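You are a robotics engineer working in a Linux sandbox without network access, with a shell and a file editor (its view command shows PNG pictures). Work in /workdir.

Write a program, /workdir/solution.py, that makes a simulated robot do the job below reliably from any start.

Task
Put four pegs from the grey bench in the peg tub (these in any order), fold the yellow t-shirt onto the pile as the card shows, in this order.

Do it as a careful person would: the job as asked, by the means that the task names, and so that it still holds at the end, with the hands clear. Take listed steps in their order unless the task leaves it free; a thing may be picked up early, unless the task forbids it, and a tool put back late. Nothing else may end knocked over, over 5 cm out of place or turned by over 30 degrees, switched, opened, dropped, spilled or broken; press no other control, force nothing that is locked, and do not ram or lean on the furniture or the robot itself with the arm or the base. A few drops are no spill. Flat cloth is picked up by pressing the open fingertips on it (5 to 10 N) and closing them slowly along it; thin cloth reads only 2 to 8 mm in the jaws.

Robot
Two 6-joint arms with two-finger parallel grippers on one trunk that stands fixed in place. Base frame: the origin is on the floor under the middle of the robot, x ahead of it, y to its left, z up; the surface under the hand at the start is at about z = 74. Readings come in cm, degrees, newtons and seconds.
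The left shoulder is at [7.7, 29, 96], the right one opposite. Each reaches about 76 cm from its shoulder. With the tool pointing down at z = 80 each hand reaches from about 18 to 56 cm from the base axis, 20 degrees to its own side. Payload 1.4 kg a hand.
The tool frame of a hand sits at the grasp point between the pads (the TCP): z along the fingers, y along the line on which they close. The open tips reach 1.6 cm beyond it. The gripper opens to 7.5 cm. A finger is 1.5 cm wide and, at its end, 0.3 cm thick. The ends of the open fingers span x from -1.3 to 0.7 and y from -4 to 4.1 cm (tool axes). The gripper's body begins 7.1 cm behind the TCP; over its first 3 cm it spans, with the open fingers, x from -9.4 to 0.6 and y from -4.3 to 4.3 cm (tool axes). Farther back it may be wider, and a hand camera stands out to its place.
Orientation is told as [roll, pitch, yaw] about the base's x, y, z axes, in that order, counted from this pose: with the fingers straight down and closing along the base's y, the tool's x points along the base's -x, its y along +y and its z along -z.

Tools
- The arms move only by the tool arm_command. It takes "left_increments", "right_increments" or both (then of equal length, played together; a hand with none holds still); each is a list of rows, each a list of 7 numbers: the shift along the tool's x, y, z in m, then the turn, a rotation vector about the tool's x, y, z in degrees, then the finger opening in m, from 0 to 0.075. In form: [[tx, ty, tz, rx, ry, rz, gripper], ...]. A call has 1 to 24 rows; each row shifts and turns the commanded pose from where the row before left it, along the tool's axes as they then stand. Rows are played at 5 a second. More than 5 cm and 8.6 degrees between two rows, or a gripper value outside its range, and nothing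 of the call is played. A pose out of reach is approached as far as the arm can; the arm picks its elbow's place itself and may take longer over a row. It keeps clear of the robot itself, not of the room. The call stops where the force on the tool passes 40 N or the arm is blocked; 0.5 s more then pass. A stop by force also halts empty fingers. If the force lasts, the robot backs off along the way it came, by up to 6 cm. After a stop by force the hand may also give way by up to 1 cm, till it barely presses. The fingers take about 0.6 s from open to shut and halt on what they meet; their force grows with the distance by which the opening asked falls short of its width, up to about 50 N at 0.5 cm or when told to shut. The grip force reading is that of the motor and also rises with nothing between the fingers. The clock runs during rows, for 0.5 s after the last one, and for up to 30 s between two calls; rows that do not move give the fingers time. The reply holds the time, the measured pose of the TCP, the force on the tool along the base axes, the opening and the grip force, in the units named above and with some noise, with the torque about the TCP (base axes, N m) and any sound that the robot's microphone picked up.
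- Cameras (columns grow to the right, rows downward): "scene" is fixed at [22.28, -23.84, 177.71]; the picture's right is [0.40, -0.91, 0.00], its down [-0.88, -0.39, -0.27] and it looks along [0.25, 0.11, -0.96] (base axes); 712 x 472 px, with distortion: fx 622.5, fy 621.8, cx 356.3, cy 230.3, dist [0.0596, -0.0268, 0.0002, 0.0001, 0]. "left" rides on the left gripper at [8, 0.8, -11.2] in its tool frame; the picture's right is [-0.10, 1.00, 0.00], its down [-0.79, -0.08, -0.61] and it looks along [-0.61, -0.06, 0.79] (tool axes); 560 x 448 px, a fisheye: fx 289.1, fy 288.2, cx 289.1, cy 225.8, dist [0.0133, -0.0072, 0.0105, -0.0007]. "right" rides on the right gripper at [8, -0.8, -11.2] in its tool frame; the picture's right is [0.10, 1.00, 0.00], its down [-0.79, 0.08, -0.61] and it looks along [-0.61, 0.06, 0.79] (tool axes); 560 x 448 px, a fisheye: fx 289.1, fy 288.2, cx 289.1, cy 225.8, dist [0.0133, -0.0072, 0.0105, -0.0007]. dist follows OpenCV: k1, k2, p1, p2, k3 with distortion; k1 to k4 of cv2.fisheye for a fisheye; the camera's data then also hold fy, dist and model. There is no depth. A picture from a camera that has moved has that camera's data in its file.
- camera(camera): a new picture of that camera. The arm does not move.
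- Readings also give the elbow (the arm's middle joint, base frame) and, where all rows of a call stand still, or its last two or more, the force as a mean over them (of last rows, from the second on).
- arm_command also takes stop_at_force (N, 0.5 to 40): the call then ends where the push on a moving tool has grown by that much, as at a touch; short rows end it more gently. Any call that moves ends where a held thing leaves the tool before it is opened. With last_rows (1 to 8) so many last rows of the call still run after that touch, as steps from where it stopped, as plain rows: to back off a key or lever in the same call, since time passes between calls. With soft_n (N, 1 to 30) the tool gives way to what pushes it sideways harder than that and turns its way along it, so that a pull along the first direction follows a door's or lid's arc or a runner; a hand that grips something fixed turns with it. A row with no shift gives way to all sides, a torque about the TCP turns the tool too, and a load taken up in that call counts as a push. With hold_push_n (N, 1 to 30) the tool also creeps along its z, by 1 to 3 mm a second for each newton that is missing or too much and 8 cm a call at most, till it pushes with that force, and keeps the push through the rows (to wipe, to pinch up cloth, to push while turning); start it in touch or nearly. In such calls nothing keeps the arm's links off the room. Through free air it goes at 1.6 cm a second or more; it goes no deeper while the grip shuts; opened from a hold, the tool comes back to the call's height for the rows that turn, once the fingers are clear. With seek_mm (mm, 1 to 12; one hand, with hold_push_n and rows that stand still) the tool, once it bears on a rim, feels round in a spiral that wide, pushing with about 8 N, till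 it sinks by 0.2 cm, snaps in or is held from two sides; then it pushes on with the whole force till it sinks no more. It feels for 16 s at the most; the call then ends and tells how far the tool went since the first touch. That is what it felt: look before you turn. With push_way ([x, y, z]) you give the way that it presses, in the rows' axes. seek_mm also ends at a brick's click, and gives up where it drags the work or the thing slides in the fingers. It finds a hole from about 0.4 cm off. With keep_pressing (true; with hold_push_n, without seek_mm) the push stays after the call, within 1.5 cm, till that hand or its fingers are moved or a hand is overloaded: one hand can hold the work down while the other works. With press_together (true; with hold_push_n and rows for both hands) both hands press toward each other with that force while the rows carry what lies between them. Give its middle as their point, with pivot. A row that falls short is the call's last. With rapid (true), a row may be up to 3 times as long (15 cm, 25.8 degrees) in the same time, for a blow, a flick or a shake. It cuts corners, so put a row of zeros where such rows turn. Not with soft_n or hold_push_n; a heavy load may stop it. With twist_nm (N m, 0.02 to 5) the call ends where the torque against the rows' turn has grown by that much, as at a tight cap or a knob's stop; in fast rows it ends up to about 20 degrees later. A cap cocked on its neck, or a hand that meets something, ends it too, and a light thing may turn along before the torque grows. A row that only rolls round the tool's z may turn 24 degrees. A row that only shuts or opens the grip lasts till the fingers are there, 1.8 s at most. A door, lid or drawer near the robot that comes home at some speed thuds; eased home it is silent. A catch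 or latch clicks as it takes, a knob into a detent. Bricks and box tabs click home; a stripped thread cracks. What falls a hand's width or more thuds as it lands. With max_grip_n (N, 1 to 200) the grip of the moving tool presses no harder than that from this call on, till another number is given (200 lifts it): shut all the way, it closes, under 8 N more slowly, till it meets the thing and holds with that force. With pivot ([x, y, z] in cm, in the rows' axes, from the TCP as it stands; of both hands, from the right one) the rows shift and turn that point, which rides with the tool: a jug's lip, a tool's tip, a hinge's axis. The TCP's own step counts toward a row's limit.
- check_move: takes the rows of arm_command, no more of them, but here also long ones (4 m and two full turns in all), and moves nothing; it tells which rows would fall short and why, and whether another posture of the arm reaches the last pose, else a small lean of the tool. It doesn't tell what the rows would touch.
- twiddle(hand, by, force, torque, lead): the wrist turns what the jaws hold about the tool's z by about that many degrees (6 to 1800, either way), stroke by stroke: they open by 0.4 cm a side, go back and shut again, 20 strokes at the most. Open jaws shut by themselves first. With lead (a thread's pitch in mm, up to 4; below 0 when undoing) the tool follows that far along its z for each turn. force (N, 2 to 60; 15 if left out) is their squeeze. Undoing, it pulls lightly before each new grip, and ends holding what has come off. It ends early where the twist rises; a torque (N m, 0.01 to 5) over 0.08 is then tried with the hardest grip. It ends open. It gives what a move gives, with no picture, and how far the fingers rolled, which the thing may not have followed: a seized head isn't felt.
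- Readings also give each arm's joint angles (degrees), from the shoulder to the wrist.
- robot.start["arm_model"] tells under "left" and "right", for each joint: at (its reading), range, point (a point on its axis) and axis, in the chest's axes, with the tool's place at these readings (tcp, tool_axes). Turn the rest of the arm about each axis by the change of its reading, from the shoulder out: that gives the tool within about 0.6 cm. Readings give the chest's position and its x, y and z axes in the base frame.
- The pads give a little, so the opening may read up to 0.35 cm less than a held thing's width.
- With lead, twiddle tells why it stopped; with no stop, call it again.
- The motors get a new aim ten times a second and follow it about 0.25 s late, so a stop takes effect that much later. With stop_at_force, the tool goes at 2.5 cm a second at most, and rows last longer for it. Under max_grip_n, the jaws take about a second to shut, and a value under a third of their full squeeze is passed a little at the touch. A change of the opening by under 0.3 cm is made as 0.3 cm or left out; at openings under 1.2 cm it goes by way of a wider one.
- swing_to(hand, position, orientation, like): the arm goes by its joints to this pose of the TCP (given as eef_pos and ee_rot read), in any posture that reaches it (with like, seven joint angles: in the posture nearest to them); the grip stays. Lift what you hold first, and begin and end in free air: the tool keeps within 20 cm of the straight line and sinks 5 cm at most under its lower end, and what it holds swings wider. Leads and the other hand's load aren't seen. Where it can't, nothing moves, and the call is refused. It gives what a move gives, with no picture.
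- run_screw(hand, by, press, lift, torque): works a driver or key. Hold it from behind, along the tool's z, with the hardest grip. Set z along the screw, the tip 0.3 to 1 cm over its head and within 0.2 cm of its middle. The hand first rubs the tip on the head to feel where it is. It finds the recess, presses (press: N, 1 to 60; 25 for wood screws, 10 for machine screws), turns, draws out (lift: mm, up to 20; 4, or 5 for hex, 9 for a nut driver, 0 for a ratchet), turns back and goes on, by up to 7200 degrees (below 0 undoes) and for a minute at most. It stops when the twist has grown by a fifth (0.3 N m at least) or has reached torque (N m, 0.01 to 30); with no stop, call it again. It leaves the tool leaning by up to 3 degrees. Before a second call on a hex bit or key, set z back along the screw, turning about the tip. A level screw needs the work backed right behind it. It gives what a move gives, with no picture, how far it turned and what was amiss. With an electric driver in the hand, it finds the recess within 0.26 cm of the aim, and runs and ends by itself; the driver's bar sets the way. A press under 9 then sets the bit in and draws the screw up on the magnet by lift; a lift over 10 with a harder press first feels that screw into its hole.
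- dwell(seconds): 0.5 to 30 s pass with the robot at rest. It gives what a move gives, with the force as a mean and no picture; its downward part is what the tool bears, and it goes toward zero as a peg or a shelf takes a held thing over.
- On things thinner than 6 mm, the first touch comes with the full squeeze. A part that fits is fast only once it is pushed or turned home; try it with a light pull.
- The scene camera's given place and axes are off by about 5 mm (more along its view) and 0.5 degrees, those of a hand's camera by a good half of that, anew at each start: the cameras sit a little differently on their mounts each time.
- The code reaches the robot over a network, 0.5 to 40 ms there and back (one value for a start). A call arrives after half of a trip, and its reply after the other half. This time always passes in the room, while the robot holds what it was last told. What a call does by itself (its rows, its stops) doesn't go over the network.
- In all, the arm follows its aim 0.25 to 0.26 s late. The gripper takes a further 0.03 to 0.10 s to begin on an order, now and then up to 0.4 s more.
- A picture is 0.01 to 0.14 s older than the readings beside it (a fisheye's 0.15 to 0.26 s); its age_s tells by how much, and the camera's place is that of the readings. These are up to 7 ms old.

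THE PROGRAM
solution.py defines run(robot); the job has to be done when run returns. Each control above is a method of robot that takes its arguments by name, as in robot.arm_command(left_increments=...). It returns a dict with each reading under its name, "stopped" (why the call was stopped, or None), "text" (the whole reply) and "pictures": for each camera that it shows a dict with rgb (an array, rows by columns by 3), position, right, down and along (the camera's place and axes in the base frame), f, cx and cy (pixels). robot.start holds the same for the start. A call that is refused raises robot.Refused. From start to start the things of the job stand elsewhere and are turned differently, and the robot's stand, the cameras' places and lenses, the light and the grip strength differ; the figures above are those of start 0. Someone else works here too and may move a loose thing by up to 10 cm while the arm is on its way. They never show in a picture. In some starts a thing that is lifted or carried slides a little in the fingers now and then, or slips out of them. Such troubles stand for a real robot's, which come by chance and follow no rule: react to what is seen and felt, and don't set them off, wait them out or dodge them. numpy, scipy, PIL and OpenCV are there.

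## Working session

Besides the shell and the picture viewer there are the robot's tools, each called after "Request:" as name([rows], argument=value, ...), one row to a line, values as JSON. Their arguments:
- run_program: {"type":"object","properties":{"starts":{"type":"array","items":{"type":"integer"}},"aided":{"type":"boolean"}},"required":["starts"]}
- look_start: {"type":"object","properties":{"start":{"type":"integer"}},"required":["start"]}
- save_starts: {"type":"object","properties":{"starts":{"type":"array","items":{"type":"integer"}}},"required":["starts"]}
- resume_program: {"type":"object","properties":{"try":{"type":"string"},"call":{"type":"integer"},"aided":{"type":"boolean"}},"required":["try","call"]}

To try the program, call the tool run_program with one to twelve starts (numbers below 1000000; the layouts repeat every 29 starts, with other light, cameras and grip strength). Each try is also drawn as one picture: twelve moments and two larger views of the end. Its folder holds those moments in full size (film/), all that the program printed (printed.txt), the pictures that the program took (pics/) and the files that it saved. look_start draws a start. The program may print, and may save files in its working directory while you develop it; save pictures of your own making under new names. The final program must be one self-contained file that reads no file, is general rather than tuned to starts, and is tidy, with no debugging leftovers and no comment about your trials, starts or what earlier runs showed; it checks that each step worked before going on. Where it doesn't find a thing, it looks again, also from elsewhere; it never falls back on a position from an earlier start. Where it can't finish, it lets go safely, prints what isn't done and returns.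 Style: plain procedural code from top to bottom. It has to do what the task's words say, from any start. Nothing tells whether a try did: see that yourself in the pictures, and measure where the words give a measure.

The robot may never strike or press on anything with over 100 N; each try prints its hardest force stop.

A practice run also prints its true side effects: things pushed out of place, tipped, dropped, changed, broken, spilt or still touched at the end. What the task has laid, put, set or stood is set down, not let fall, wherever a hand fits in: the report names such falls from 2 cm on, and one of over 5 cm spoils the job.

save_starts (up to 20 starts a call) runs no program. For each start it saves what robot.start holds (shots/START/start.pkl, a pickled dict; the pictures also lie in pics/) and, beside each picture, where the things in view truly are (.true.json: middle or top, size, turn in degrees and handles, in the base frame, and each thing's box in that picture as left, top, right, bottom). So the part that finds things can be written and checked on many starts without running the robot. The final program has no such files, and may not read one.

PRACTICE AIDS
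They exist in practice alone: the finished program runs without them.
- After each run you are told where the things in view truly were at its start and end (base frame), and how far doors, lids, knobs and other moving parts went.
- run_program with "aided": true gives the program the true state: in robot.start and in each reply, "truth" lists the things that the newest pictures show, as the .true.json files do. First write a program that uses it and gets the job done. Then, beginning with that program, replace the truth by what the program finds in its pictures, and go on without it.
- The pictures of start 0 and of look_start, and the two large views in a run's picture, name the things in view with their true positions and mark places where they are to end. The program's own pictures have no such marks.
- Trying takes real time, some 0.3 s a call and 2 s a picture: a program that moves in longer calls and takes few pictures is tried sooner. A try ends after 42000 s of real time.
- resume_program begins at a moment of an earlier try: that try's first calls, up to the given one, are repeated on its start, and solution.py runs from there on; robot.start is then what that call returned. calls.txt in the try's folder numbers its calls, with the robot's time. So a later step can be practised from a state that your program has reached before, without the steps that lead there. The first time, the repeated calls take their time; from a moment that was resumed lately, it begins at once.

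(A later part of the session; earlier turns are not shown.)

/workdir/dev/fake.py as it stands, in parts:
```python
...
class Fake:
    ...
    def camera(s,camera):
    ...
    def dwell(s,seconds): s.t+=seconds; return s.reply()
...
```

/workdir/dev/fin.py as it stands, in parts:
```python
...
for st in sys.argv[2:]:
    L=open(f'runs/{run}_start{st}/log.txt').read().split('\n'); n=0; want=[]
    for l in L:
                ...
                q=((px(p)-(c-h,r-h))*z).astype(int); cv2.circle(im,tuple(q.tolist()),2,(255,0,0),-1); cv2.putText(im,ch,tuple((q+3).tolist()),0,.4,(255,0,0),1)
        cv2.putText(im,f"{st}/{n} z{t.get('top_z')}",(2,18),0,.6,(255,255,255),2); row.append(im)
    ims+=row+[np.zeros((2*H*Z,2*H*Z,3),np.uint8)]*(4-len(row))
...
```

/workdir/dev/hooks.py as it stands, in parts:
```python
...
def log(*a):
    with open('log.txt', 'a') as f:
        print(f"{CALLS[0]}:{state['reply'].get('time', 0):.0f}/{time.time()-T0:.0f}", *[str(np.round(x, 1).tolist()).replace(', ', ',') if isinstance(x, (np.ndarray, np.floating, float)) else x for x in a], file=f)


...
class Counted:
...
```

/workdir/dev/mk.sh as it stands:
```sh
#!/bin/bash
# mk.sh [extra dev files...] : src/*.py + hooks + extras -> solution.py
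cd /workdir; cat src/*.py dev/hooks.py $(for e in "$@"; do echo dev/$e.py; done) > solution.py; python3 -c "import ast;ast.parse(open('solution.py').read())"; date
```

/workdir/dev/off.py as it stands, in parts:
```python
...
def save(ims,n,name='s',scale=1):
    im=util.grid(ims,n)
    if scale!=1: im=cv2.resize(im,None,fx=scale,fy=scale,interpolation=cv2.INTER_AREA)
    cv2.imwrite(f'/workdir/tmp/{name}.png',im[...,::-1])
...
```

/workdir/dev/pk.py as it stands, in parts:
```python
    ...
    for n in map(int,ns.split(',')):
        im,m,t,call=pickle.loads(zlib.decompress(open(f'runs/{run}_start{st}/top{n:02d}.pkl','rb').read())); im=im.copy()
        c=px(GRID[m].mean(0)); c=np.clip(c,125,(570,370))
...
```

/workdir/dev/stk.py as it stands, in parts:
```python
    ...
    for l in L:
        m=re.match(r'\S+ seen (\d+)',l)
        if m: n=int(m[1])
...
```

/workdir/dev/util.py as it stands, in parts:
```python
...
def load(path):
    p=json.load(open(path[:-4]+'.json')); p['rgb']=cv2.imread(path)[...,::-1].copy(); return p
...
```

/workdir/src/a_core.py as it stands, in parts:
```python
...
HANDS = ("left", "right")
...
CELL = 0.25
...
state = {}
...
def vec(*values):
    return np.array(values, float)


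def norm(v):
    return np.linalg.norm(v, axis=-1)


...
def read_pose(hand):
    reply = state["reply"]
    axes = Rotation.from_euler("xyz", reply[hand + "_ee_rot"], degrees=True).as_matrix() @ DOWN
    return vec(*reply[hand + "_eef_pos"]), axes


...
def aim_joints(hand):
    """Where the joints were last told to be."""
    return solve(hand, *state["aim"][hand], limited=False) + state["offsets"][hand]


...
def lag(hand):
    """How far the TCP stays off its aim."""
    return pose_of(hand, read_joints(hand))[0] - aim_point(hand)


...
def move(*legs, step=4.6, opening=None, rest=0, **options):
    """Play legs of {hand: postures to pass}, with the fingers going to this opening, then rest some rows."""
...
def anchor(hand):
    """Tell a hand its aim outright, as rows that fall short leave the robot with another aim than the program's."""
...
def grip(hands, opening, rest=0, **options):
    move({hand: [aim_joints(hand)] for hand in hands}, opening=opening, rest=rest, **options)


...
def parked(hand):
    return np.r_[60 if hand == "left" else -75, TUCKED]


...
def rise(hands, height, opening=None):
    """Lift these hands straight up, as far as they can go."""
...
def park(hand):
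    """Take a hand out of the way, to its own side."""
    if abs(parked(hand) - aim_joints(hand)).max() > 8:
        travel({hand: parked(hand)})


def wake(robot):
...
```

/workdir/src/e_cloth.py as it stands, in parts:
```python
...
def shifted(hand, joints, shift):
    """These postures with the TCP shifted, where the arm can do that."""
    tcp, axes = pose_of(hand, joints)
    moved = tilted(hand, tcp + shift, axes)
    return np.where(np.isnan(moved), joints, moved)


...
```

```bash
cd /workdir; cat runs/038_start176/log.txt | cut -c1-1500; ls runs/038_start176/pics | tail; python3 - <<'E'
import cv2,glob,numpy as np
F=sorted(glob.glob('runs/038_start176/pics/*.png'))[-3:]
print(F)
ims=[cv2.imread(f) for f in F]
H=max(i.shape[0] for i in ims)
cv2.imwrite('tmp/s.png',np.hstack([np.pad(i,((0,H-i.shape[0]),(0,0),(0,0))) for i in ims]))
E
```

```text
0:679/2040 {'stopped': 'stopped in row 22 (left hand): the force on the tool passed its limit at 55 N (the readings are from after the stop); the commanded pose is now the measured one', 'time': 678.7, 'left_eef_pos': [62.61, 7.81, 85.65], 'left_ee_rot': [-17.8, -28.7, 1.4], 'left_wrist_force': [-8.9, 2.9, 5.2], 'left_ft_torque': [0.0, 0.36, -0.13], 'left_width': 0.24, 'left_gripper_force': 59.4, 'left_joint angles': [18.1, 67.1, 0.0, 32.9, 47.4, 82.2, 17.2], 'left_elbow': [31.01, 21.81, 106.3], 'right_eef_pos': [61.31, -16.0, 79.74], 'right_ee_rot': [10.4, -20.2, -2.2], 'right_wrist_force': [12.3, 5.1, -1.6], 'right_ft_torque': [0.09, 0.03, 0.01], 'right_width': 0.19, 'right_gripper_force': 60.2, 'right_joint angles': [11.6, 70.3, 0.0, 36.8, 50.9, 84.6, 13.1], 'right_elbow': [32.28, -24.59, 104.88], "left joints allow a turn about the tool's z of": [130.0, -100.0], "right joints allow a turn about the tool's z of": [100.0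, -130.0], 'chest position': [-0.01, 0.0, 96.01], 'chest axes': [[1.0, 0.0, 0.0001], [0.0, 1.0, 0.0], [-0.0001, 0.0, 1.0]], 'stops so far': '2, the hardest at 55 N', 'stopped in row 22 (left hand)': 'the force on the tool passed its limit at 55 N (the readings are from after the stop); the commanded pose is now the measured one', 'arm_model': {'left': {'at': [-26.08, 5.05, 0.0, 102.35, 72.97, 90.49, -26.54], 'range': [[-148.0, 173.0], [-88.0, 118.0], [0.0, 0.0], [2.0, 175.0], [-88.0, 88.0], [2.0, 178.0], [-118.0, 118.0]], 'point': [[6.0, 30.0, -4.09], [7.8, 
0:679/2043 [{'name': 'peg tub', 'centre': [68.1, 27.4, 76.3], 'size': [11.2, 10.9, 4.5], 'yaw': -27.0, 'tilt': 0, 'foot_top_z': [74.0, 78.5]}, {'name': 'peg', 'centre': [69.3, 28.8, 75.2], 'size': [7.6, 1.6, 1.6], 'yaw': -39.0, 'tilt': 90, 'foot_top_z': [74.4, 76.0]}, {'name': 'peg', 'centre': [67.4, 27.1, 76.8], 'size': [7.6, 1.6, 1.6], 'yaw': 150.0, 'tilt': 0, 'foot_top_z': [76.0, 77.6]}, {'name': 'yellow t-shirt', 'centre': [40.4, -4.2, 74.7], 'corners': [[63.4, -16.0, 77.9], [58.8, 10.8, 74.1], [24.3, 11.2, 75.0], [30.1, -23.6, 74.9]], 'top_z': 79.8, 'own_corners': [[63.4, -16.0, 77.9], [56.8, 10.7, 74.3], [28.9, 16.1, 74.6], [34.0, -18.0, 74.1]], 'lies_open': 0.85, 'neck': [21.0, -6.9, 74.2]}, {'name': 'folding card', 'centre': [79.1, -30.3, 87.3], 'size': [42.0, 19.3, 26.5], 'yaw': -94.0, 'tilt': 0, 'foot_top_z': [74.0, 100.5]}]
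0:679/2043 {'stopped': None, 'taken': ''}
483_scene.json
483_scene.png
484_left.json
484_left.png
485_right.json
485_right.png
['runs/038_start176/pics/483_scene.png', 'runs/038_start176/pics/484_left.png', 'runs/038_start176/pics/485_right.png']
```

View /workdir/tmp/s.png

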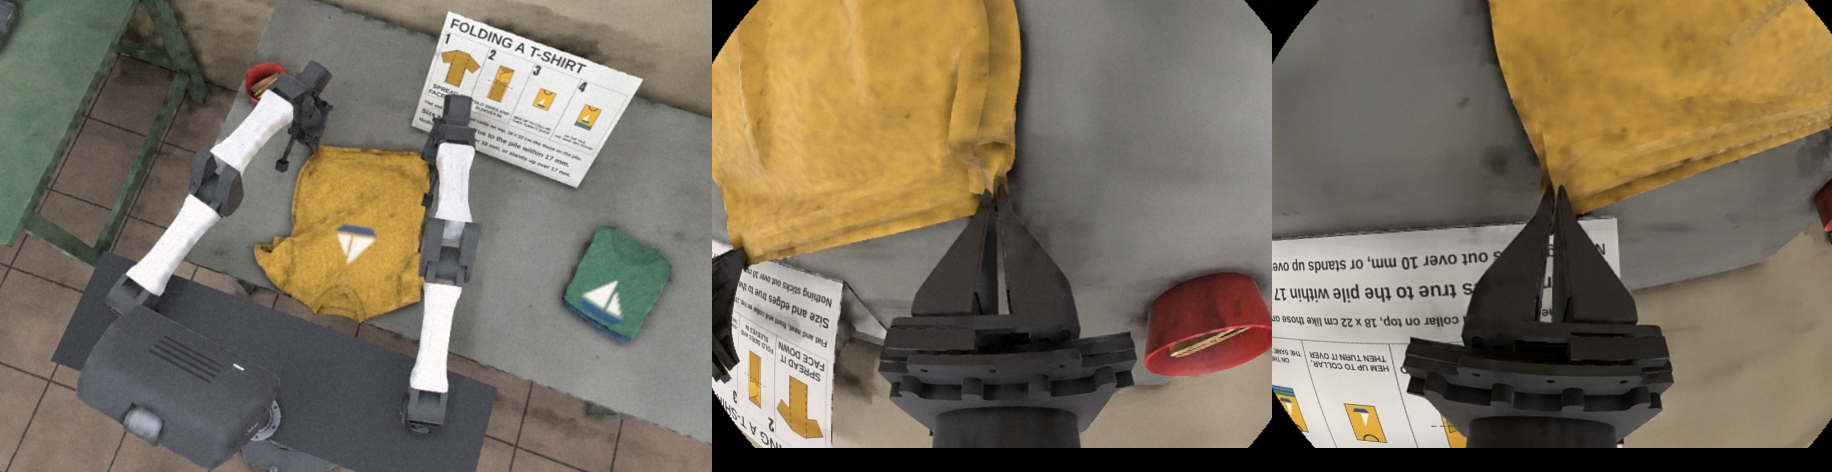

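```bash
cd /workdir; cat > dev/f2.py <<'E'

def run(robot):
    robot = Counted(robot)
    robot.start = dict(robot.start, pictures=pickle.load(open('/workdir/shots/0/start.pkl', 'rb'))['pictures'])
    wake(robot)
    state['opening'] = dict.fromkeys(HANDS, 0)
    def tellme(tag):
        r = state['reply']
        log(tag, r['stopped'], *[vec(*r['left_' + k]) for k in ('eef_pos', 'wrist_force', 'ft_torque', 'joint angles')], lag('left'), r['left_width'], vec(*r['right_wrist_force']))
    state['reply'] = robot.dwell(seconds=1); tellme('dwell')
    def go(shift, tag):
        try:
            move({'left': [shifted('left', aim_joints('left'), vec(*shift))]}, step=1, rest=2)
        except Trouble as t:
            pass
        tellme(tag)
    grip(['right'], 2.5, rest=1); tellme('right open')
    try: rise(['right'], 6)
    except Trouble: pass
    tellme('right up')
    for k in range(3): go((1, 0, -1), 'on')
    robot.camera(camera='scene')
    for k in range(6): go((-1, 0, 3), 'up')
    robot.camera(camera='scene')
E
dev/mk.sh f2
```

```text
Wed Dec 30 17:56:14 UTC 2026
```

Request:
resume_program(try="036_start176", call=433, aided=true)

```text
start 176: the program crashed; ended at 681 s after 2 calls; force stops 2, the hardest at 55 N; side effects: wash tee is still touched; picture: runs/039_start176/film.png
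truly, at the start (base frame, cm): peg middle [31.3, -7.6, 74.8], turned 25.0 degrees; peg tub middle [55.0, 8.1, 76.3], turned -20.0 degrees; peg middle [31.5, 12.8, 74.8], turned 35.0 degrees; peg middle [31.4, 0.2, 74.8], turned 31.0 degrees; peg middle [41.6, 7.3, 74.8], turned -37.0 degrees; yellow t-shirt middle [50.2, -29.7, 76.2], its own corners (two of the hem, then the upper outer ends) [[46.2, -33.6, 74.3], [50.4, -29.0, 74.2], [55.3, -34.5, 74.1], [42.3, -20.3, 74.2]], the middle of its top edge [53.4, -24.9, 74.2], 22% lying open
truly, at the end (base frame, cm): peg tub middle [68.1, 27.4, 76.3], turned -27.0 degrees; peg middle [67.1, 25.9, 75.2], turned 143.0 degrees; peg middle [69.3, 28.8, 75.2], turned -39.0 degrees; peg middle [67.4, 27.1, 76.8], turned 150.0 degrees; yellow t-shirt middle [41.1, -3.6, 74.9], its own corners (two of the hem, then the upper outer ends) [[65.1, -13.2, 75.0], [59.7, 10.2, 79.7], [29.1, 16.5, 74.5], [34.3, -17.9, 74.1]], the middle of its top edge [21.3, -6.6, 74.2], 87% lying open; folding card middle [79.1, -30.3, 87.3], turned -94.0 degrees
Traceback (most recent call last):
  File "solution.py", line 2122, in run
    grip(['right'], 2.5, rest=1); tellme('right open')
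    ~~~~^^^^^^^^^^^^^^^^^^^^^^^^
  File "solution.py", line 367, in grip
    move({hand: [aim_joints(hand)] for hand in hands}, opening=opening, rest=rest, **options)
    ~~~~^^^^^^^^^^^^^^^^^^^^^^^^^^^^^^^^^^^^^^^^^^^^^^^^^^^^^^^^^^^^^^^^^^^^^^^^^^^^^^^^^^^^^
  File "solution.py", line 340, in move
    raise Trouble(reply["stopped"] or "a move fell short")
<run_path>.Trouble: stopped in row 1 (left hand): the force on the tool passed its limit at 40 N (the readings are from after the stop); the commanded pose is now the measured one
```

```bash
cd /workdir; cat runs/039_start176/log.txt | cut -c1-400
```

```text
1:680/47 dwell None [62.4,8.1,85.0] [-12.3,3.1,-1.0] [-0.2,-0.0,-0.0] [18.2,67.7,0.0,32.6,48.2,83.5,17.2] [-0.2,0.3,-0.6] 0.2 [7.3,2.6,-2.2]
2:681/53 STOP stopped in row 1 (left hand): the force on the tool passed its limit at 40 N (the readings are from after the stop); the commanded pose is now the measured one [] [11.6,70.6,36.1,51.3,84.6,13.0]
```

```bash
cd /workdir; python3 - <<'E'
s=open('dev/f2.py').read()
s=s.replace("""    grip(['right'], 2.5, rest=1); tellme('right open')
""","""    for k in range(3):
        state['reply'] = robot.dwell(seconds=0.5); tellme('dwell')
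    try: grip(['right'], 2.5, rest=1)
    except Trouble: state['aim']['left'] = read_pose('left')
    tellme('right open')
    robot.camera(camera='left')
""").replace("except Trouble: pass","except Trouble: state['aim']['left'] = read_pose('left')")
open('dev/f2.py','w').write(s)
E
dev/mk.sh f2
```

```text
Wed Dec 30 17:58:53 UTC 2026
```

Request:
resume_program(try="036_start176", call=433, aided=true)

```text
start 176: the program ran to its end; ended at 699 s after 18 calls; force stops 4, the hardest at 55 N; side effects: wash tee is still touched; picture: runs/040_start176/film.png
truly, at the start (base frame, cm): peg middle [31.3, -7.6, 74.8], turned 25.0 degrees; peg tub middle [55.0, 8.1, 76.3], turned -20.0 degrees; peg middle [31.5, 12.8, 74.8], turned 35.0 degrees; peg middle [31.4, 0.2, 74.8], turned 31.0 degrees; peg middle [41.6, 7.3, 74.8], turned -37.0 degrees; yellow t-shirt middle [50.2, -29.7, 76.2], its own corners (two of the hem, then the upper outer ends) [[46.2, -33.6, 74.3], [50.4, -29.0, 74.2], [55.3, -34.5, 74.1], [42.3, -20.3, 74.2]], the middle of its top edge [53.4, -24.9, 74.2], 22% lying open
truly, at the end (base frame, cm): peg tub middle [68.1, 27.4, 76.3], turned -27.0 degrees; peg middle [67.4, 27.1, 76.8], turned 150.0 degrees; yellow t-shirt middle [43.4, -1.5, 76.0], its own corners (two of the hem, then the upper outer ends) [[69.1, -10.4, 75.3], [58.0, 9.6, 88.7], [31.8, 18.2, 74.5], [37.4, -16.2, 74.1]], the middle of its top edge [24.0, -4.8, 74.2], 81% lying open; folding card middle [79.1, -30.3, 87.3], turned -94.0 degrees
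```

```bash
cd /workdir; cat runs/040_start176/log.txt | sed 's/the force on the tool passed its limit//; s/(the readings.*measured one//' | cut -c1-300
```

```text
1:680/45 dwell None [62.4,8.1,85.0] [-12.2,3.1,-1.0] [-0.2,-0.0,-0.0] [18.2,67.7,0.0,32.6,48.2,83.5,17.2] [-0.2,0.3,-0.6] 0.2 [7.3,2.6,-2.2]
2:681/54 dwell stopped (left hand):  at 40 N  [60.2,8.3,81.7] [-24.9,7.3,-8.8] [0.1,0.0,-0.0] [18.4,68.5,0.0,37.0,48.7,82.6,17.4] [-2.4,0.5,-3.9] 0.2 [1.6,0.7,-0.5]
3:682/61 dwell None [60.5,8.2,82.1] [12.0,-4.7,-1.7] [-0.0,0.0,0.0] [18.4,67.8,0.0,37.8,47.7,82.5,17.3] [-2.1,0.4,-3.5] 0.2 [0.4,0.9,-0.7]
4:684/66 dwell None [60.4,8.2,82.0] [13.5,-4.6,-2.3] [0.0,0.0,0.0] [18.4,67.8,0.0,37.9,47.6,82.5,17.3] [-2.2,0.4,-3.6] 0.2 [0.5,1.4,-0.5]
5:685/73 right open None [60.4,8.2,82.0] [10.5,-4.5,-1.5] [-0.1,0.1,-0.0] [18.4,67.8,0.0,37.9,47.6,82.5,17.3] [-2.2,0.4,-3.6] 0.2 [4.2,0.6,0.1]
7:686/78 right up None [60.4,8.2,82.0] [11.0,-4.5,-1.2] [-0.0,0.0,-0.0] [18.4,67.8,0.0,37.9,47.6,82.5,17.3] [-2.2,0.4,-3.6] 0.2 [11.5,2.4,0.3]
8:687/87 on None [61.6,8.2,81.5] [-11.3,3.4,0.7] [-0.1,-0.0,0.0] [18.1,69.2,0.0,37.2,44.9,82.5,17.2] [-2.0,0.4,-3.2] 0.2 [8.2,2.4,-0.2]
9:688/95 on None [62.3,8.4,80.2] [4.0,-2.0,0.2] [0.1,0.0,0.0] [17.7,69.7,0.0,39.2,40.8,82.5,17.2] [-2.3,0.6,-3.4] 0.2 [7.2,2.0,0.1]
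10:690/104 on None [63.1,8.6,78.9] [6.0,-3.0,-1.0] [0.1,0.1,0.0] [17.2,70.4,0.0,41.6,35.9,82.2,16.8] [-2.5,0.8,-3.8] 0.2 [5.4,0.8,-1.0]
12:691/120 up None [62.6,8.4,82.0] [10.0,-2.4,-0.8] [0.1,-0.0,0.0] [17.6,66.3,0.0,42.8,38.2,82.2,16.9] [-2.0,0.6,-3.6] 0.2 [5.3,1.3,-0.2]
13:693/133 up None [61.8,8.3,85.0] [11.3,-3.3,-0.4] [0.0,-0.0,-0.0] [17.9,62.4,0.0,43.5,41.5,82.4,17.1] [-1.8,0.5,-3.6] 0.2 [5.5,1.2,-0.4]
14:695/144 up None [61.2,8.1,88.0] [0.2,-0.2,-2.7] [0.0,-0.1,-0.1] [18.3,59.9,0.0,41.6,45.8,82.5,17.2] [-1.4,0.3,-3.6] 0.2 [4.0,1.2,0.4]
15:696/156 up None [60.6,7.9,91.4] [-5.3,2.3,-1.7] [0.0,-0.0,-0.0] [18.8,57.7,0.0,38.0,51.1,82.8,17.5] [-1.1,0.1,-3.2] 0.2 [4.7,1.4,0.2]
16:698/166 STOP stopped in row 6 (left hand):  at 40 N  [] [-18.6,53.2,34.6,53.7,97.7,-17.8]
16:698/166 up stopped in row 6 (left hand):  at 40 N  [59.5,8.0,93.6] [10.1,-2.7,1.9] [0.1,0.1,0.0] [19.1,57.0,0.0,34.1,56.9,83.0,17.8] [0.0,0.0,0.0] 0.2 [0.0,0.7,0.3]
17:699/172 STOP stopped in row 2 (left hand):  at 40 N  [] [-19.4,56.7,27.5,63.7,96.8,-18.1]
17:699/172 up stopped in row 2 (left hand):  at 40 N  [59.2,8.1,92.8] [8.0,-2.7,-0.4] [0.0,0.1,0.0] [19.0,57.8,0.0,33.7,58.1,83.0,17.8] [0.0,0.0,0.0] 0.2 [5.6,1.1,0.3]
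```

```bash
cd /workdir; cat > dev/f1.py <<'E'

def run(robot):
    robot = Counted(robot); wake(robot)
    for hand in HANDS:
        park(hand)
    hand = "left"
    for opening in (3, 0):
      grip([hand], opening, rest=2)
      for b, sw, ro in ((-18, 97, -18), (-18, 90, 0), (20, 97, -18), (-35, 70, -40)):
        J = lambda e: np.r_[b, 57, e, 57, sw, ro]
        move({hand: [np.r_[b, 30, 70, 60, sw, ro]]})
        out = []
        for e in (45, 38, 35, 33, 31, 28, 25, 21):
            try:
                move({hand: [J(e)]}, step=1, rest=3)
                out.append(f"{e}:{state['reply'][hand + '_joint angles'][3]}:{norm(vec(*state['reply'][hand + '_wrist_force'])):.0f}")
            except Trouble as t:
                out.append(f"{e}:STOP{state['reply'][hand + '_joint angles'][3]}")
                anchor(hand)
        log(opening, b, sw, *out)
        move({hand: [np.r_[b, 30, 70, 60, sw, ro]]})
E
dev/mk.sh f1
```

```text
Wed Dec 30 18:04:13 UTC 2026
```

Request:
run_program(starts=[176,118], aided=true)

```text
start 176: the program ran to its end; ended at 166 s after 116 calls; force stops 38, the hardest at 40 N; side effects: none; picture: runs/041_start176/film.png
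truly, at the start (base frame, cm): peg middle [31.3, -7.6, 74.8], turned 25.0 degrees; peg tub middle [55.0, 8.1, 76.3], turned -20.0 degrees; peg middle [31.5, 12.8, 74.8], turned 35.0 degrees; peg middle [31.4, 0.2, 74.8], turned 31.0 degrees; peg middle [41.6, 7.3, 74.8], turned -37.0 degrees; yellow t-shirt middle [50.2, -29.7, 76.2], its own corners (two of the hem, then the upper outer ends) [[46.2, -33.6, 74.3], [50.4, -29.0, 74.2], [55.3, -34.5, 74.1], [42.3, -20.3, 74.2]], the middle of its top edge [53.4, -24.9, 74.2], 22% lying open
truly, at the end (base frame, cm): peg middle [31.3, -7.6, 74.8], turned 25.0 degrees; peg tub middle [55.0, 8.1, 76.3], turned -20.0 degrees; peg middle [31.5, 12.8, 74.8], turned 35.0 degrees; peg middle [31.4, 0.2, 74.8], turned 31.0 degrees; peg middle [41.6, 7.3, 74.8], turned -37.0 degrees; yellow t-shirt middle [50.2, -29.7, 76.2], its own corners (two of the hem, then the upper outer ends) [[46.2, -33.6, 74.3], [50.4, -29.0, 74.2], [55.3, -34.5, 74.1], [42.3, -20.3, 74.2]], the middle of its top edge [53.4, -24.9, 74.2], 22% lying open

start 118: the program ran to its end; ended at 169 s after 115 calls; force stops 34, the hardest at 40 N; side effects: none; picture: runs/041_start118/film.png
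truly, at the start (base frame, cm): peg middle [31.3, -7.6, 74.8], turned 25.0 degrees; peg tub middle [55.0, 8.1, 76.3], turned -20.0 degrees; peg middle [31.5, 12.8, 74.8], turned 35.0 degrees; peg middle [31.4, 0.2, 74.8], turned 31.0 degrees; peg middle [41.6, 7.3, 74.8], turned -37.0 degrees; yellow t-shirt middle [50.2, -29.7, 76.2], its own corners (two of the hem, then the upper outer ends) [[46.2, -33.6, 74.3], [50.4, -29.0, 74.2], [55.3, -34.5, 74.1], [42.3, -20.3, 74.2]], the middle of its top edge [53.4, -24.9, 74.2], 22% lying open
truly, at the end (base frame, cm): peg middle [31.3, -7.6, 74.8], turned 25.0 degrees; peg tub middle [55.0, 8.1, 76.3], turned -20.0 degrees; peg middle [31.5, 12.8, 74.8], turned 35.0 degrees; peg middle [31.4, 0.2, 74.8], turned 31.0 degrees; peg middle [41.6, 7.3, 74.8], turned -37.0 degrees; yellow t-shirt middle [50.2, -29.7, 76.2], its own corners (two of the hem, then the upper outer ends) [[46.2, -33.6, 74.3], [50.4, -29.0, 74.2], [55.3, -34.5, 74.1], [42.3, -20.3, 74.2]], the middle of its top edge [53.4, -24.9, 74.2], 22% lying open; folded green t-shirt middle [49.1, -63.8, 77.1], turned -103.0 degrees
```

```bash
cd /workdir; cat runs/041_start*/log.txt | grep -v "STOP st\|anchor" | cut -c1-300
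```

```text
17:28/23 3 -18 97 45:45.3:12 38:36.8:7 35:35.0:12 33:STOP34.6 31:STOP33.5 28:STOP35.4 25:STOP33.6 21:STOP33.5
31:47/40 3 -18 90 45:45.2:12 38:39.1:11 35:35.3:13 33:34.4:12 31:STOP34.8 28:STOP34.8 25:STOP33.1 21:STOP33.2
45:68/56 3 20 97 45:45.4:12 38:39.0:4 35:37.2:7 33:33.7:12 31:STOP32.9 28:STOP33.2 25:STOP33.7 21:STOP33.0
58:88/72 3 -35 70 45:44.9:12 38:39.9:9 35:36.7:10 33:32.7:11 31:32.4:10 28:STOP30.9 25:STOP31.0 21:STOP32.0
73:108/89 0 -18 97 45:45.5:11 38:38.7:7 35:36.3:9 33:33.8:12 31:STOP34.7 28:STOP33.9 25:STOP34.4 21:STOP34.1
87:127/105 0 -18 90 45:45.3:11 38:37.7:13 35:35.3:12 33:34.0:13 31:STOP34.3 28:STOP34.1 25:STOP33.9 21:STOP34.4
101:147/121 0 20 97 45:45.2:12 38:38.0:12 35:35.2:12 33:33.8:15 31:STOP33.2 28:STOP33.0 25:STOP34.3 21:STOP32.7
114:167/138 0 -35 70 45:44.3:11 38:38.3:12 35:36.0:10 33:32.8:6 31:31.5:12 28:STOP31.6 25:STOP30.7 21:STOP31.2
17:27/23 3 -18 97 45:44.8:11 38:38.2:12 35:36.0:12 33:STOP35.0 31:STOP33.5 28:STOP33.8 25:STOP34.1 21:STOP33.4
31:46/38 3 -18 90 45:45.1:11 38:40.0:3 35:36.6:2 33:35.0:1 31:STOP34.2 28:STOP33.5 25:STOP33.7 21:STOP33.7
45:66/55 3 20 97 45:46.2:9 38:38.3:11 35:35.7:11 33:34.2:13 31:STOP33.8 28:STOP33.1 25:STOP32.9 21:STOP33.4
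58:85/71 3 -35 70 45:45.5:1 38:38.8:12 35:35.2:8 33:33.1:12 31:31.3:8 28:STOP30.8 25:STOP31.1 21:STOP32.7
74:105/88 0 -18 97 45:46.0:12 38:38.7:8 35:36.5:5 33:STOP33.7 31:STOP33.5 28:STOP33.5 25:STOP33.5 21:STOP34.0
88:123/103 0 -18 90 45:44.7:2 38:38.9:13 35:36.0:8 33:34.2:14 31:STOP33.6 28:STOP33.5 25:STOP33.6 21:STOP33.7
102:144/120 0 20 97 45:45.1:11 38:39.0:4 35:34.3:14 33:33.1:4 31:STOP33.7 28:STOP34.3 25:STOP34.3 21:STOP32.7
115:164/138 0 -35 70 45:46.6:2 38:38.0:11 35:35.0:11 33:34.1:10 31:31.8:11 28:STOP30.8 25:STOP31.1 21:STOP31.8
```

```bash
cd /workdir; cat > dev/f1.py <<'E'

def run(robot):
    robot = Counted(robot); wake(robot)
    for hand in HANDS:
        park(hand)
    for hand, s in (("left", 1), ("right", -1)):
      for b, kind in ((60, 0), (60, 1), (10, 0), (10, 1), (10, 2), (10, 3)):
        b *= s
        J = lambda e: (np.r_[b, 57, e, 57, 90, 0], np.r_[b, 80 - e / 2, e, 73 - e / 2, 90, 0], np.r_[b, 20, e, 80, 90, 0], np.r_[b, 57, e, 30, 90, 0])[kind]
        move({hand: [np.r_[b, 30, 70, 60, 90, 0]]})
        out = []
        for e in (45, 35, 31, 28, 25, 21):
            try:
                move({hand: [J(e)]}, step=1.5, rest=3)
                r = state['reply']
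                out.append(f"{e}:{r[hand + '_joint angles'][3]}:{norm(vec(*r[hand + '_wrist_force'])):.0f}")
            except Trouble as t:
                r = state['reply']
                out.append(f"{e}:STOP{r[hand + '_joint angles']} {r['text'][-200:]!r}" if 0 else f"{e}:STOP{r[hand + '_joint angles'][3]}")
                anchor(hand)
                break
        log(hand, b, kind, *out)
        move({hand: [np.r_[b, 30, 70, 60, 90, 0]]})
      move({hand: [parked(hand)]})
E
dev/mk.sh f1
```

```text
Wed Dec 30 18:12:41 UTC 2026
```

Request:
run_program(starts=[176,177,179], aided=true)

```text
start 176: the program ran to its end; ended at 165 s after 96 calls; force stops 7, the hardest at 40 N; side effects: none; picture: runs/042_start176/film.png
truly, at the start (base frame, cm): peg middle [31.3, -7.6, 74.8], turned 25.0 degrees; peg tub middle [55.0, 8.1, 76.3], turned -20.0 degrees; peg middle [31.5, 12.8, 74.8], turned 35.0 degrees; peg middle [31.4, 0.2, 74.8], turned 31.0 degrees; peg middle [41.6, 7.3, 74.8], turned -37.0 degrees; yellow t-shirt middle [50.2, -29.7, 76.2], its own corners (two of the hem, then the upper outer ends) [[46.2, -33.6, 74.3], [50.4, -29.0, 74.2], [55.3, -34.5, 74.1], [42.3, -20.3, 74.2]], the middle of its top edge [53.4, -24.9, 74.2], 22% lying open
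truly, at the end (base frame, cm): peg middle [31.3, -7.6, 74.8], turned 25.0 degrees; peg tub middle [55.0, 8.1, 76.3], turned -20.0 degrees; peg middle [31.5, 12.8, 74.8], turned 35.0 degrees; peg middle [31.4, 0.2, 74.8], turned 31.0 degrees; peg middle [41.6, 7.3, 74.8], turned -37.0 degrees; yellow t-shirt middle [50.2, -29.7, 76.2], its own corners (two of the hem, then the upper outer ends) [[46.2, -33.6, 74.3], [50.4, -29.0, 74.2], [55.3, -34.5, 74.1], [42.3, -20.3, 74.2]], the middle of its top edge [53.4, -24.9, 74.2], 22% lying open; folded green t-shirt middle [49.1, -63.8, 77.1], turned -103.0 degrees

start 177: the program ran to its end; ended at 175 s after 100 calls; force stops 0; side effects: none; picture: runs/042_start177/film.png
truly, at the start (base frame, cm): peg middle [36.1, 33.8, 74.8], turned 179.0 degrees; peg tub middle [60.3, 27.9, 76.3], turned -93.0 degrees; peg middle [38.6, 14.1, 74.8], turned 9.0 degrees; peg middle [37.8, 10.0, 74.8], turned 0.0 degrees; peg middle [53.9, 7.4, 74.8], turned -136.0 degrees; yellow t-shirt middle [48.7, -6.7, 76.2], its own corners (two of the hem, then the upper outer ends) [[43.2, -6.7, 74.3], [49.3, -6.3, 74.2], [49.1, -13.7, 74.1], [49.6, 5.6, 74.2]], the middle of its top edge [54.4, -5.4, 74.2], 22% lying open
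truly, at the end (base frame, cm): peg middle [36.1, 33.8, 74.8], turned 179.0 degrees; peg tub middle [60.3, 27.9, 76.3], turned -93.0 degrees; peg middle [38.6, 14.1, 74.8], turned 9.0 degrees; peg middle [37.8, 10.0, 74.8], turned 0.0 degrees; peg middle [53.9, 7.4, 74.8], turned -136.0 degrees; yellow t-shirt middle [48.7, -6.7, 76.2], its own corners (two of the hem, then the upper outer ends) [[43.2, -6.7, 74.3], [49.3, -6.3, 74.2], [49.1, -13.7, 74.1], [49.6, 5.6, 74.2]], the middle of its top edge [54.4, -5.4, 74.2], 22% lying open; folded green t-shirt middle [46.1, -51.1, 77.1], turned -114.0 degrees; folded blue t-shirt middle [45.5, -51.3, 75.0], turned -117.0 degrees

start 179: the program ran to its end; ended at 178 s after 101 calls; force stops 1, the hardest at 40 N; side effects: none; picture: runs/042_start179/film.png
truly, at the start (base frame, cm): peg middle [44.8, 17.2, 74.8], turned -28.0 degrees; peg tub middle [67.0, 2.3, 76.3], turned 35.0 degrees; peg middle [50.0, 2.7, 74.8], turned 16.0 degrees; peg middle [38.4, 0.0, 74.8], turned -18.0 degrees; peg middle [53.2, 9.8, 74.8], turned -45.0 degrees; yellow t-shirt middle [65.0, -27.7, 76.2], its own corners (two of the hem, then the upper outer ends) [[60.9, -31.5, 74.3], [65.2, -27.0, 74.2], [70.0, -32.6, 74.1], [57.2, -18.2, 74.2]], the middle of its top edge [68.2, -22.9, 74.2], 22% lying open
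truly, at the end (base frame, cm): peg middle [44.8, 17.2, 74.8], turned -28.0 degrees; peg tub middle [67.0, 2.3, 76.3], turned 35.0 degrees; peg middle [50.0, 2.7, 74.8], turned 16.0 degrees; peg middle [38.4, 0.0, 74.8], turned -18.0 degrees; peg middle [53.2, 9.8, 74.8], turned -45.0 degrees; yellow t-shirt middle [65.0, -27.7, 76.2], its own corners (two of the hem, then the upper outer ends) [[60.9, -31.5, 74.3], [65.2, -27.0, 74.2], [70.0, -32.6, 74.1], [57.2, -18.2, 74.2]], the middle of its top edge [68.2, -22.9, 74.2], 22% lying open; folded green t-shirt middle [49.6, -58.7, 77.1], turned -105.0 degrees; folded blue t-shirt middle [49.1, -59.5, 75.0], turned -108.0 degrees
```

```bash
cd /workdir; cat runs/042_start*/log.txt | grep -v "STOP st\|anchor" | cut -c1-300
```

```text
10:19/15 left 60 0 45:45.9:12 35:36.9:4 31:32.1:11 28:28.7:11 25:26.7:9 21:STOP25.5
19:32/25 left 60 1 45:45.3:11 35:36.1:12 31:32.5:12 28:29.7:10 25:27.0:9 21:STOP26.1
25:43/33 left 10 0 45:47.0:12 35:35.1:13 31:STOP34.1
31:51/39 left 10 1 45:45.0:11 35:36.1:12 31:STOP35.0
39:65/50 left 10 2 45:47.5:3 35:38.6:1 31:34.3:8 28:32.4:8 25:27.3:7 21:27.3:2
45:76/59 left 10 3 45:46.5:9 35:35.4:13 31:STOP33.9
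54:92/71 right -60 0 45:48.3:10 35:37.4:3 31:36.8:9 28:33.3:7 25:31.7:6 21:26.9:4
62:104/80 right -60 1 45:47.4:11 35:38.6:11 31:36.3:10 28:33.6:10 25:32.2:10 21:29.5:10
70:119/91 right -10 0 45:46.4:10 35:36.7:7 31:33.6:2 28:30.0:3 25:24.5:6 21:17.3:4
78:131/100 right -10 1 45:46.4:9 35:35.6:10 31:32.8:9 28:29.8:9 25:28.5:9 21:24.8:6
86:145/110 right -10 2 45:45.4:7 35:34.0:7 31:29.3:5 28:28.5:6 25:22.9:4 21:19.4:4
94:160/121 right -10 3 45:45.6:10 35:36.8:10 31:31.9:2 28:28.0:6 25:26.0:2 21:22.2:4
9:19/15 left 60 0 45:45.4:10 35:33.0:10 31:29.2:3 28:27.1:5 25:23.0:8 21:18.0:4
17:30/24 left 60 1 45:45.9:8 35:36.9:11 31:33.6:11 28:30.5:1 25:28.3:10 21:25.2:9
25:45/36 left 10 0 45:44.5:10 35:35.3:11 31:30.1:9 28:26.8:9 25:24.0:8 21:17.2:1
33:57/46 left 10 1 45:45.9:10 35:36.5:10 31:33.0:12 28:29.8:10 25:27.3:9 21:23.4:8
41:71/57 left 10 2 45:44.5:4 35:33.8:8 31:30.0:6 28:27.4:6 25:24.3:7 21:20.5:3
49:86/69 left 10 3 45:44.7:6 35:34.4:11 31:31.0:2 28:28.3:9 25:26.5:12 21:18.8:4
58:103/83 right -60 0 45:45.6:9 35:34.5:8 31:32.2:5 28:29.3:2 25:25.8:4 21:22.4:8
66:115/91 right -60 1 45:46.0:9 35:36.2:9 31:33.2:9 28:30.3:8 25:26.9:3 21:23.2:3
74:130/103 right -10 0 45:44.1:9 35:36.0:2 31:29.3:11 28:29.6:8 25:23.6:8 21:17.4:3
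82:141/112 right -10 1 45:45.2:9 35:34.4:2 31:30.8:5 28:28.2:2 25:24.6:3 21:21.8:4
90:155/122 right -10 2 45:44.7:4 35:34.8:3 31:27.8:1 28:27.1:4 25:24.8:2 21:18.9:2
98:170/134 right -10 3 45:44.1:10 35:33.1:1 31:30.3:5 28:29.2:3 25:26.6:5 21:19.4:3
9:19/14 left 60 0 45:45.2:10 35:35.2:3 31:32.3:4 28:29.5:2 25:26.4:8 21:18.3:5
17:31/24 left 60 1 45:46.1:10 35:36.8:12 31:32.7:10 28:29.3:10 25:26.8:9 21:23.7:7
25:46/35 left 10 0 45:45.5:9 35:34.7:4 31:31.0:9 28:28.8:6 25:25.3:6 21:22.3:5
33:58/44 left 10 1 45:44.8:2 35:33.7:10 31:30.5:9 28:27.2:9 25:25.0:8 21:21.9:4
41:72/55 left 10 2 45:44.2:3 35:33.4:6 31:28.6:6 28:23.6:2 25:19.1:3 21:20.5:2
49:88/67 left 10 3 45:43.8:10 35:35.0:6 31:29.9:11 28:29.1:2 25:25.3:5 21:23.3:8
58:104/80 right -60 0 45:43.5:10 35:35.2:11 31:32.0:3 28:28.3:8 25:26.0:9 21:24.3:6
66:116/89 right -60 1 45:45.2:5 35:35.0:11 31:31.6:10 28:27.2:11 25:24.5:9 21:21.5:6
74:132/100 right -10 0 45:44.8:3 35:34.1:11 31:30.2:4 28:27.4:10 25:25.9:9 21:24.0:7
83:145/110 right -10 1 45:44.7:3 35:35.2:14 31:31.4:11 28:28.1:11 25:24.8:4 21:STOP21.9
91:158/120 right -10 2 45:45.3:3 35:36.1:5 31:32.3:7 28:29.5:6 25:26.8:9 21:20.2:4
99:174/132 right -10 3 45:45.5:11 35:35.7:2 31:32.0:10 28:31.7:13 25:26.6:5 21:21.3:8
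```

```bash
cd /workdir; grep -h calibrated runs/036_start*/log.txt | cut -d' ' -f5 ; cat > dev/fin2.py <<'E'
"""fin2.py run starts: sides, packet and FIRST stack"""
from off import *
run=sys.argv[1]; ims=[]; H=64; Z=2
for st in sys.argv[2:]:
    L=open(f'runs/{run}_start{st}/log.txt').read().split('\n'); n=0; want={}
    for l in L:
        m=re.match(r'\S+ seen (\d+)',l)
        if m: n=int(m[1])
        m=re.match(r'\S+ checkpoint (flat|sides|hem)',l)
        if m: want[m[1]]=n
        if re.match(r'\S+ stack',l): want.setdefault('stack',n)
    row=[]
    for n in want.values():
        im,m,t,call=pickle.loads(zlib.decompress(open(f'runs/{run}_start{st}/top{n:02d}.pkl','rb').read())); r,c=np.argwhere(m).mean(0).astype(int)
        h=112 if m.sum()*CELL**2>520 else H
        im=np.pad(im,((h,h),(h,h),(0,0)))[r:r+2*h,c:c+2*h]; S=200; z=S/2/h; im=cv2.resize(im,(S,S),interpolation=cv2.INTER_AREA if z<1 else cv2.INTER_CUBIC)
        cv2.putText(im,f"{st}/{n} z{t.get('top_z')}",(2,12),0,.4,(255,255,255),1); row.append(im)
    ims+=row+[np.zeros((200,200,3),np.uint8)]*(4-len(row))
save(ims,8)
E
python3 dev/fin2.py 036 177 179 181 183 184 192 196 202 195 198
```

```text
[1.4,-0.4,1.1,-2.9,0.4,-2.3,-0.2,-0.4,-0.1,0.6,0.2,-0.4,-3.4,0.4,0.7,-1.0,-0.2,-0.0]
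[4.2,2.6,-1.4,7.5,1.4,0.3,-0.5,0.1,0.0,1.6,0.8,0.3,-0.3,-0.7,2.4,-1.0,0.4,0.1]
[1.5,0.4,-0.1,2.3,1.7,1.8,-0.4,-0.0,0.0,1.7,1.2,-0.5,-1.2,0.8,-3.6,-0.5,0.2,0.0]
[-0.9,0.8,-1.2,0.6,-0.6,2.5,0.0,0.2,0.1,-0.9,1.1,-0.7,2.5,1.2,-0.5,0.1,-0.2,-0.0]
[-0.7,0.5,0.3,0.7,-2.2,-0.9,0.3,-0.1,-0.0,0.6,1.0,-0.2,0.5,1.0,-1.7,0.0,-0.4,-0.1]
[-1.0,0.4,-0.2,-3.0,1.1,-0.3,-0.3,0.1,0.0,-3.5,2.0,-0.9,3.8,-1.9,2.9,-0.3,0.2,0.1]
[0.1,1.1,-0.0,-1.1,-0.9,-0.0,-0.5,-0.1,-0.0,-0.9,1.0,-0.3,-0.7,-1.7,0.6,0.5,-0.1,-0.0]
[0.7,0.5,0.1,-1.2,1.8,-2.1,-0.0,0.1,0.0,-0.9,1.1,-0.3,0.5,-0.5,1.5,-0.2,-0.2,-0.0]
[-2.0,1.4,-0.8,-4.1,-0.1,3.5,0.1,0.1,0.0,-2.1,1.5,-0.3,1.7,-0.4,0.5,-0.1,0.2,0.0]
[-0.5,0.2,0.1,-1.6,-0.2,4.3,-0.5,0.1,0.1,-0.1,0.4,0.0,-1.1,0.5,-1.4,0.3,-0.1,-0.0]
[0.6,1.4,-0.3,2.4,-2.2,-2.4,0.1,0.2,0.0,0.3,1.6,-0.8,-0.1,-1.2,-0.2,0.3,0.1,0.0]
[-1.4,0.7,-1.0,0.3,-0.8,0.3,-0.0,0.2,0.0,-0.9,0.8,0.6,2.0,1.5,-0.0,0.2,0.2,0.0]
```

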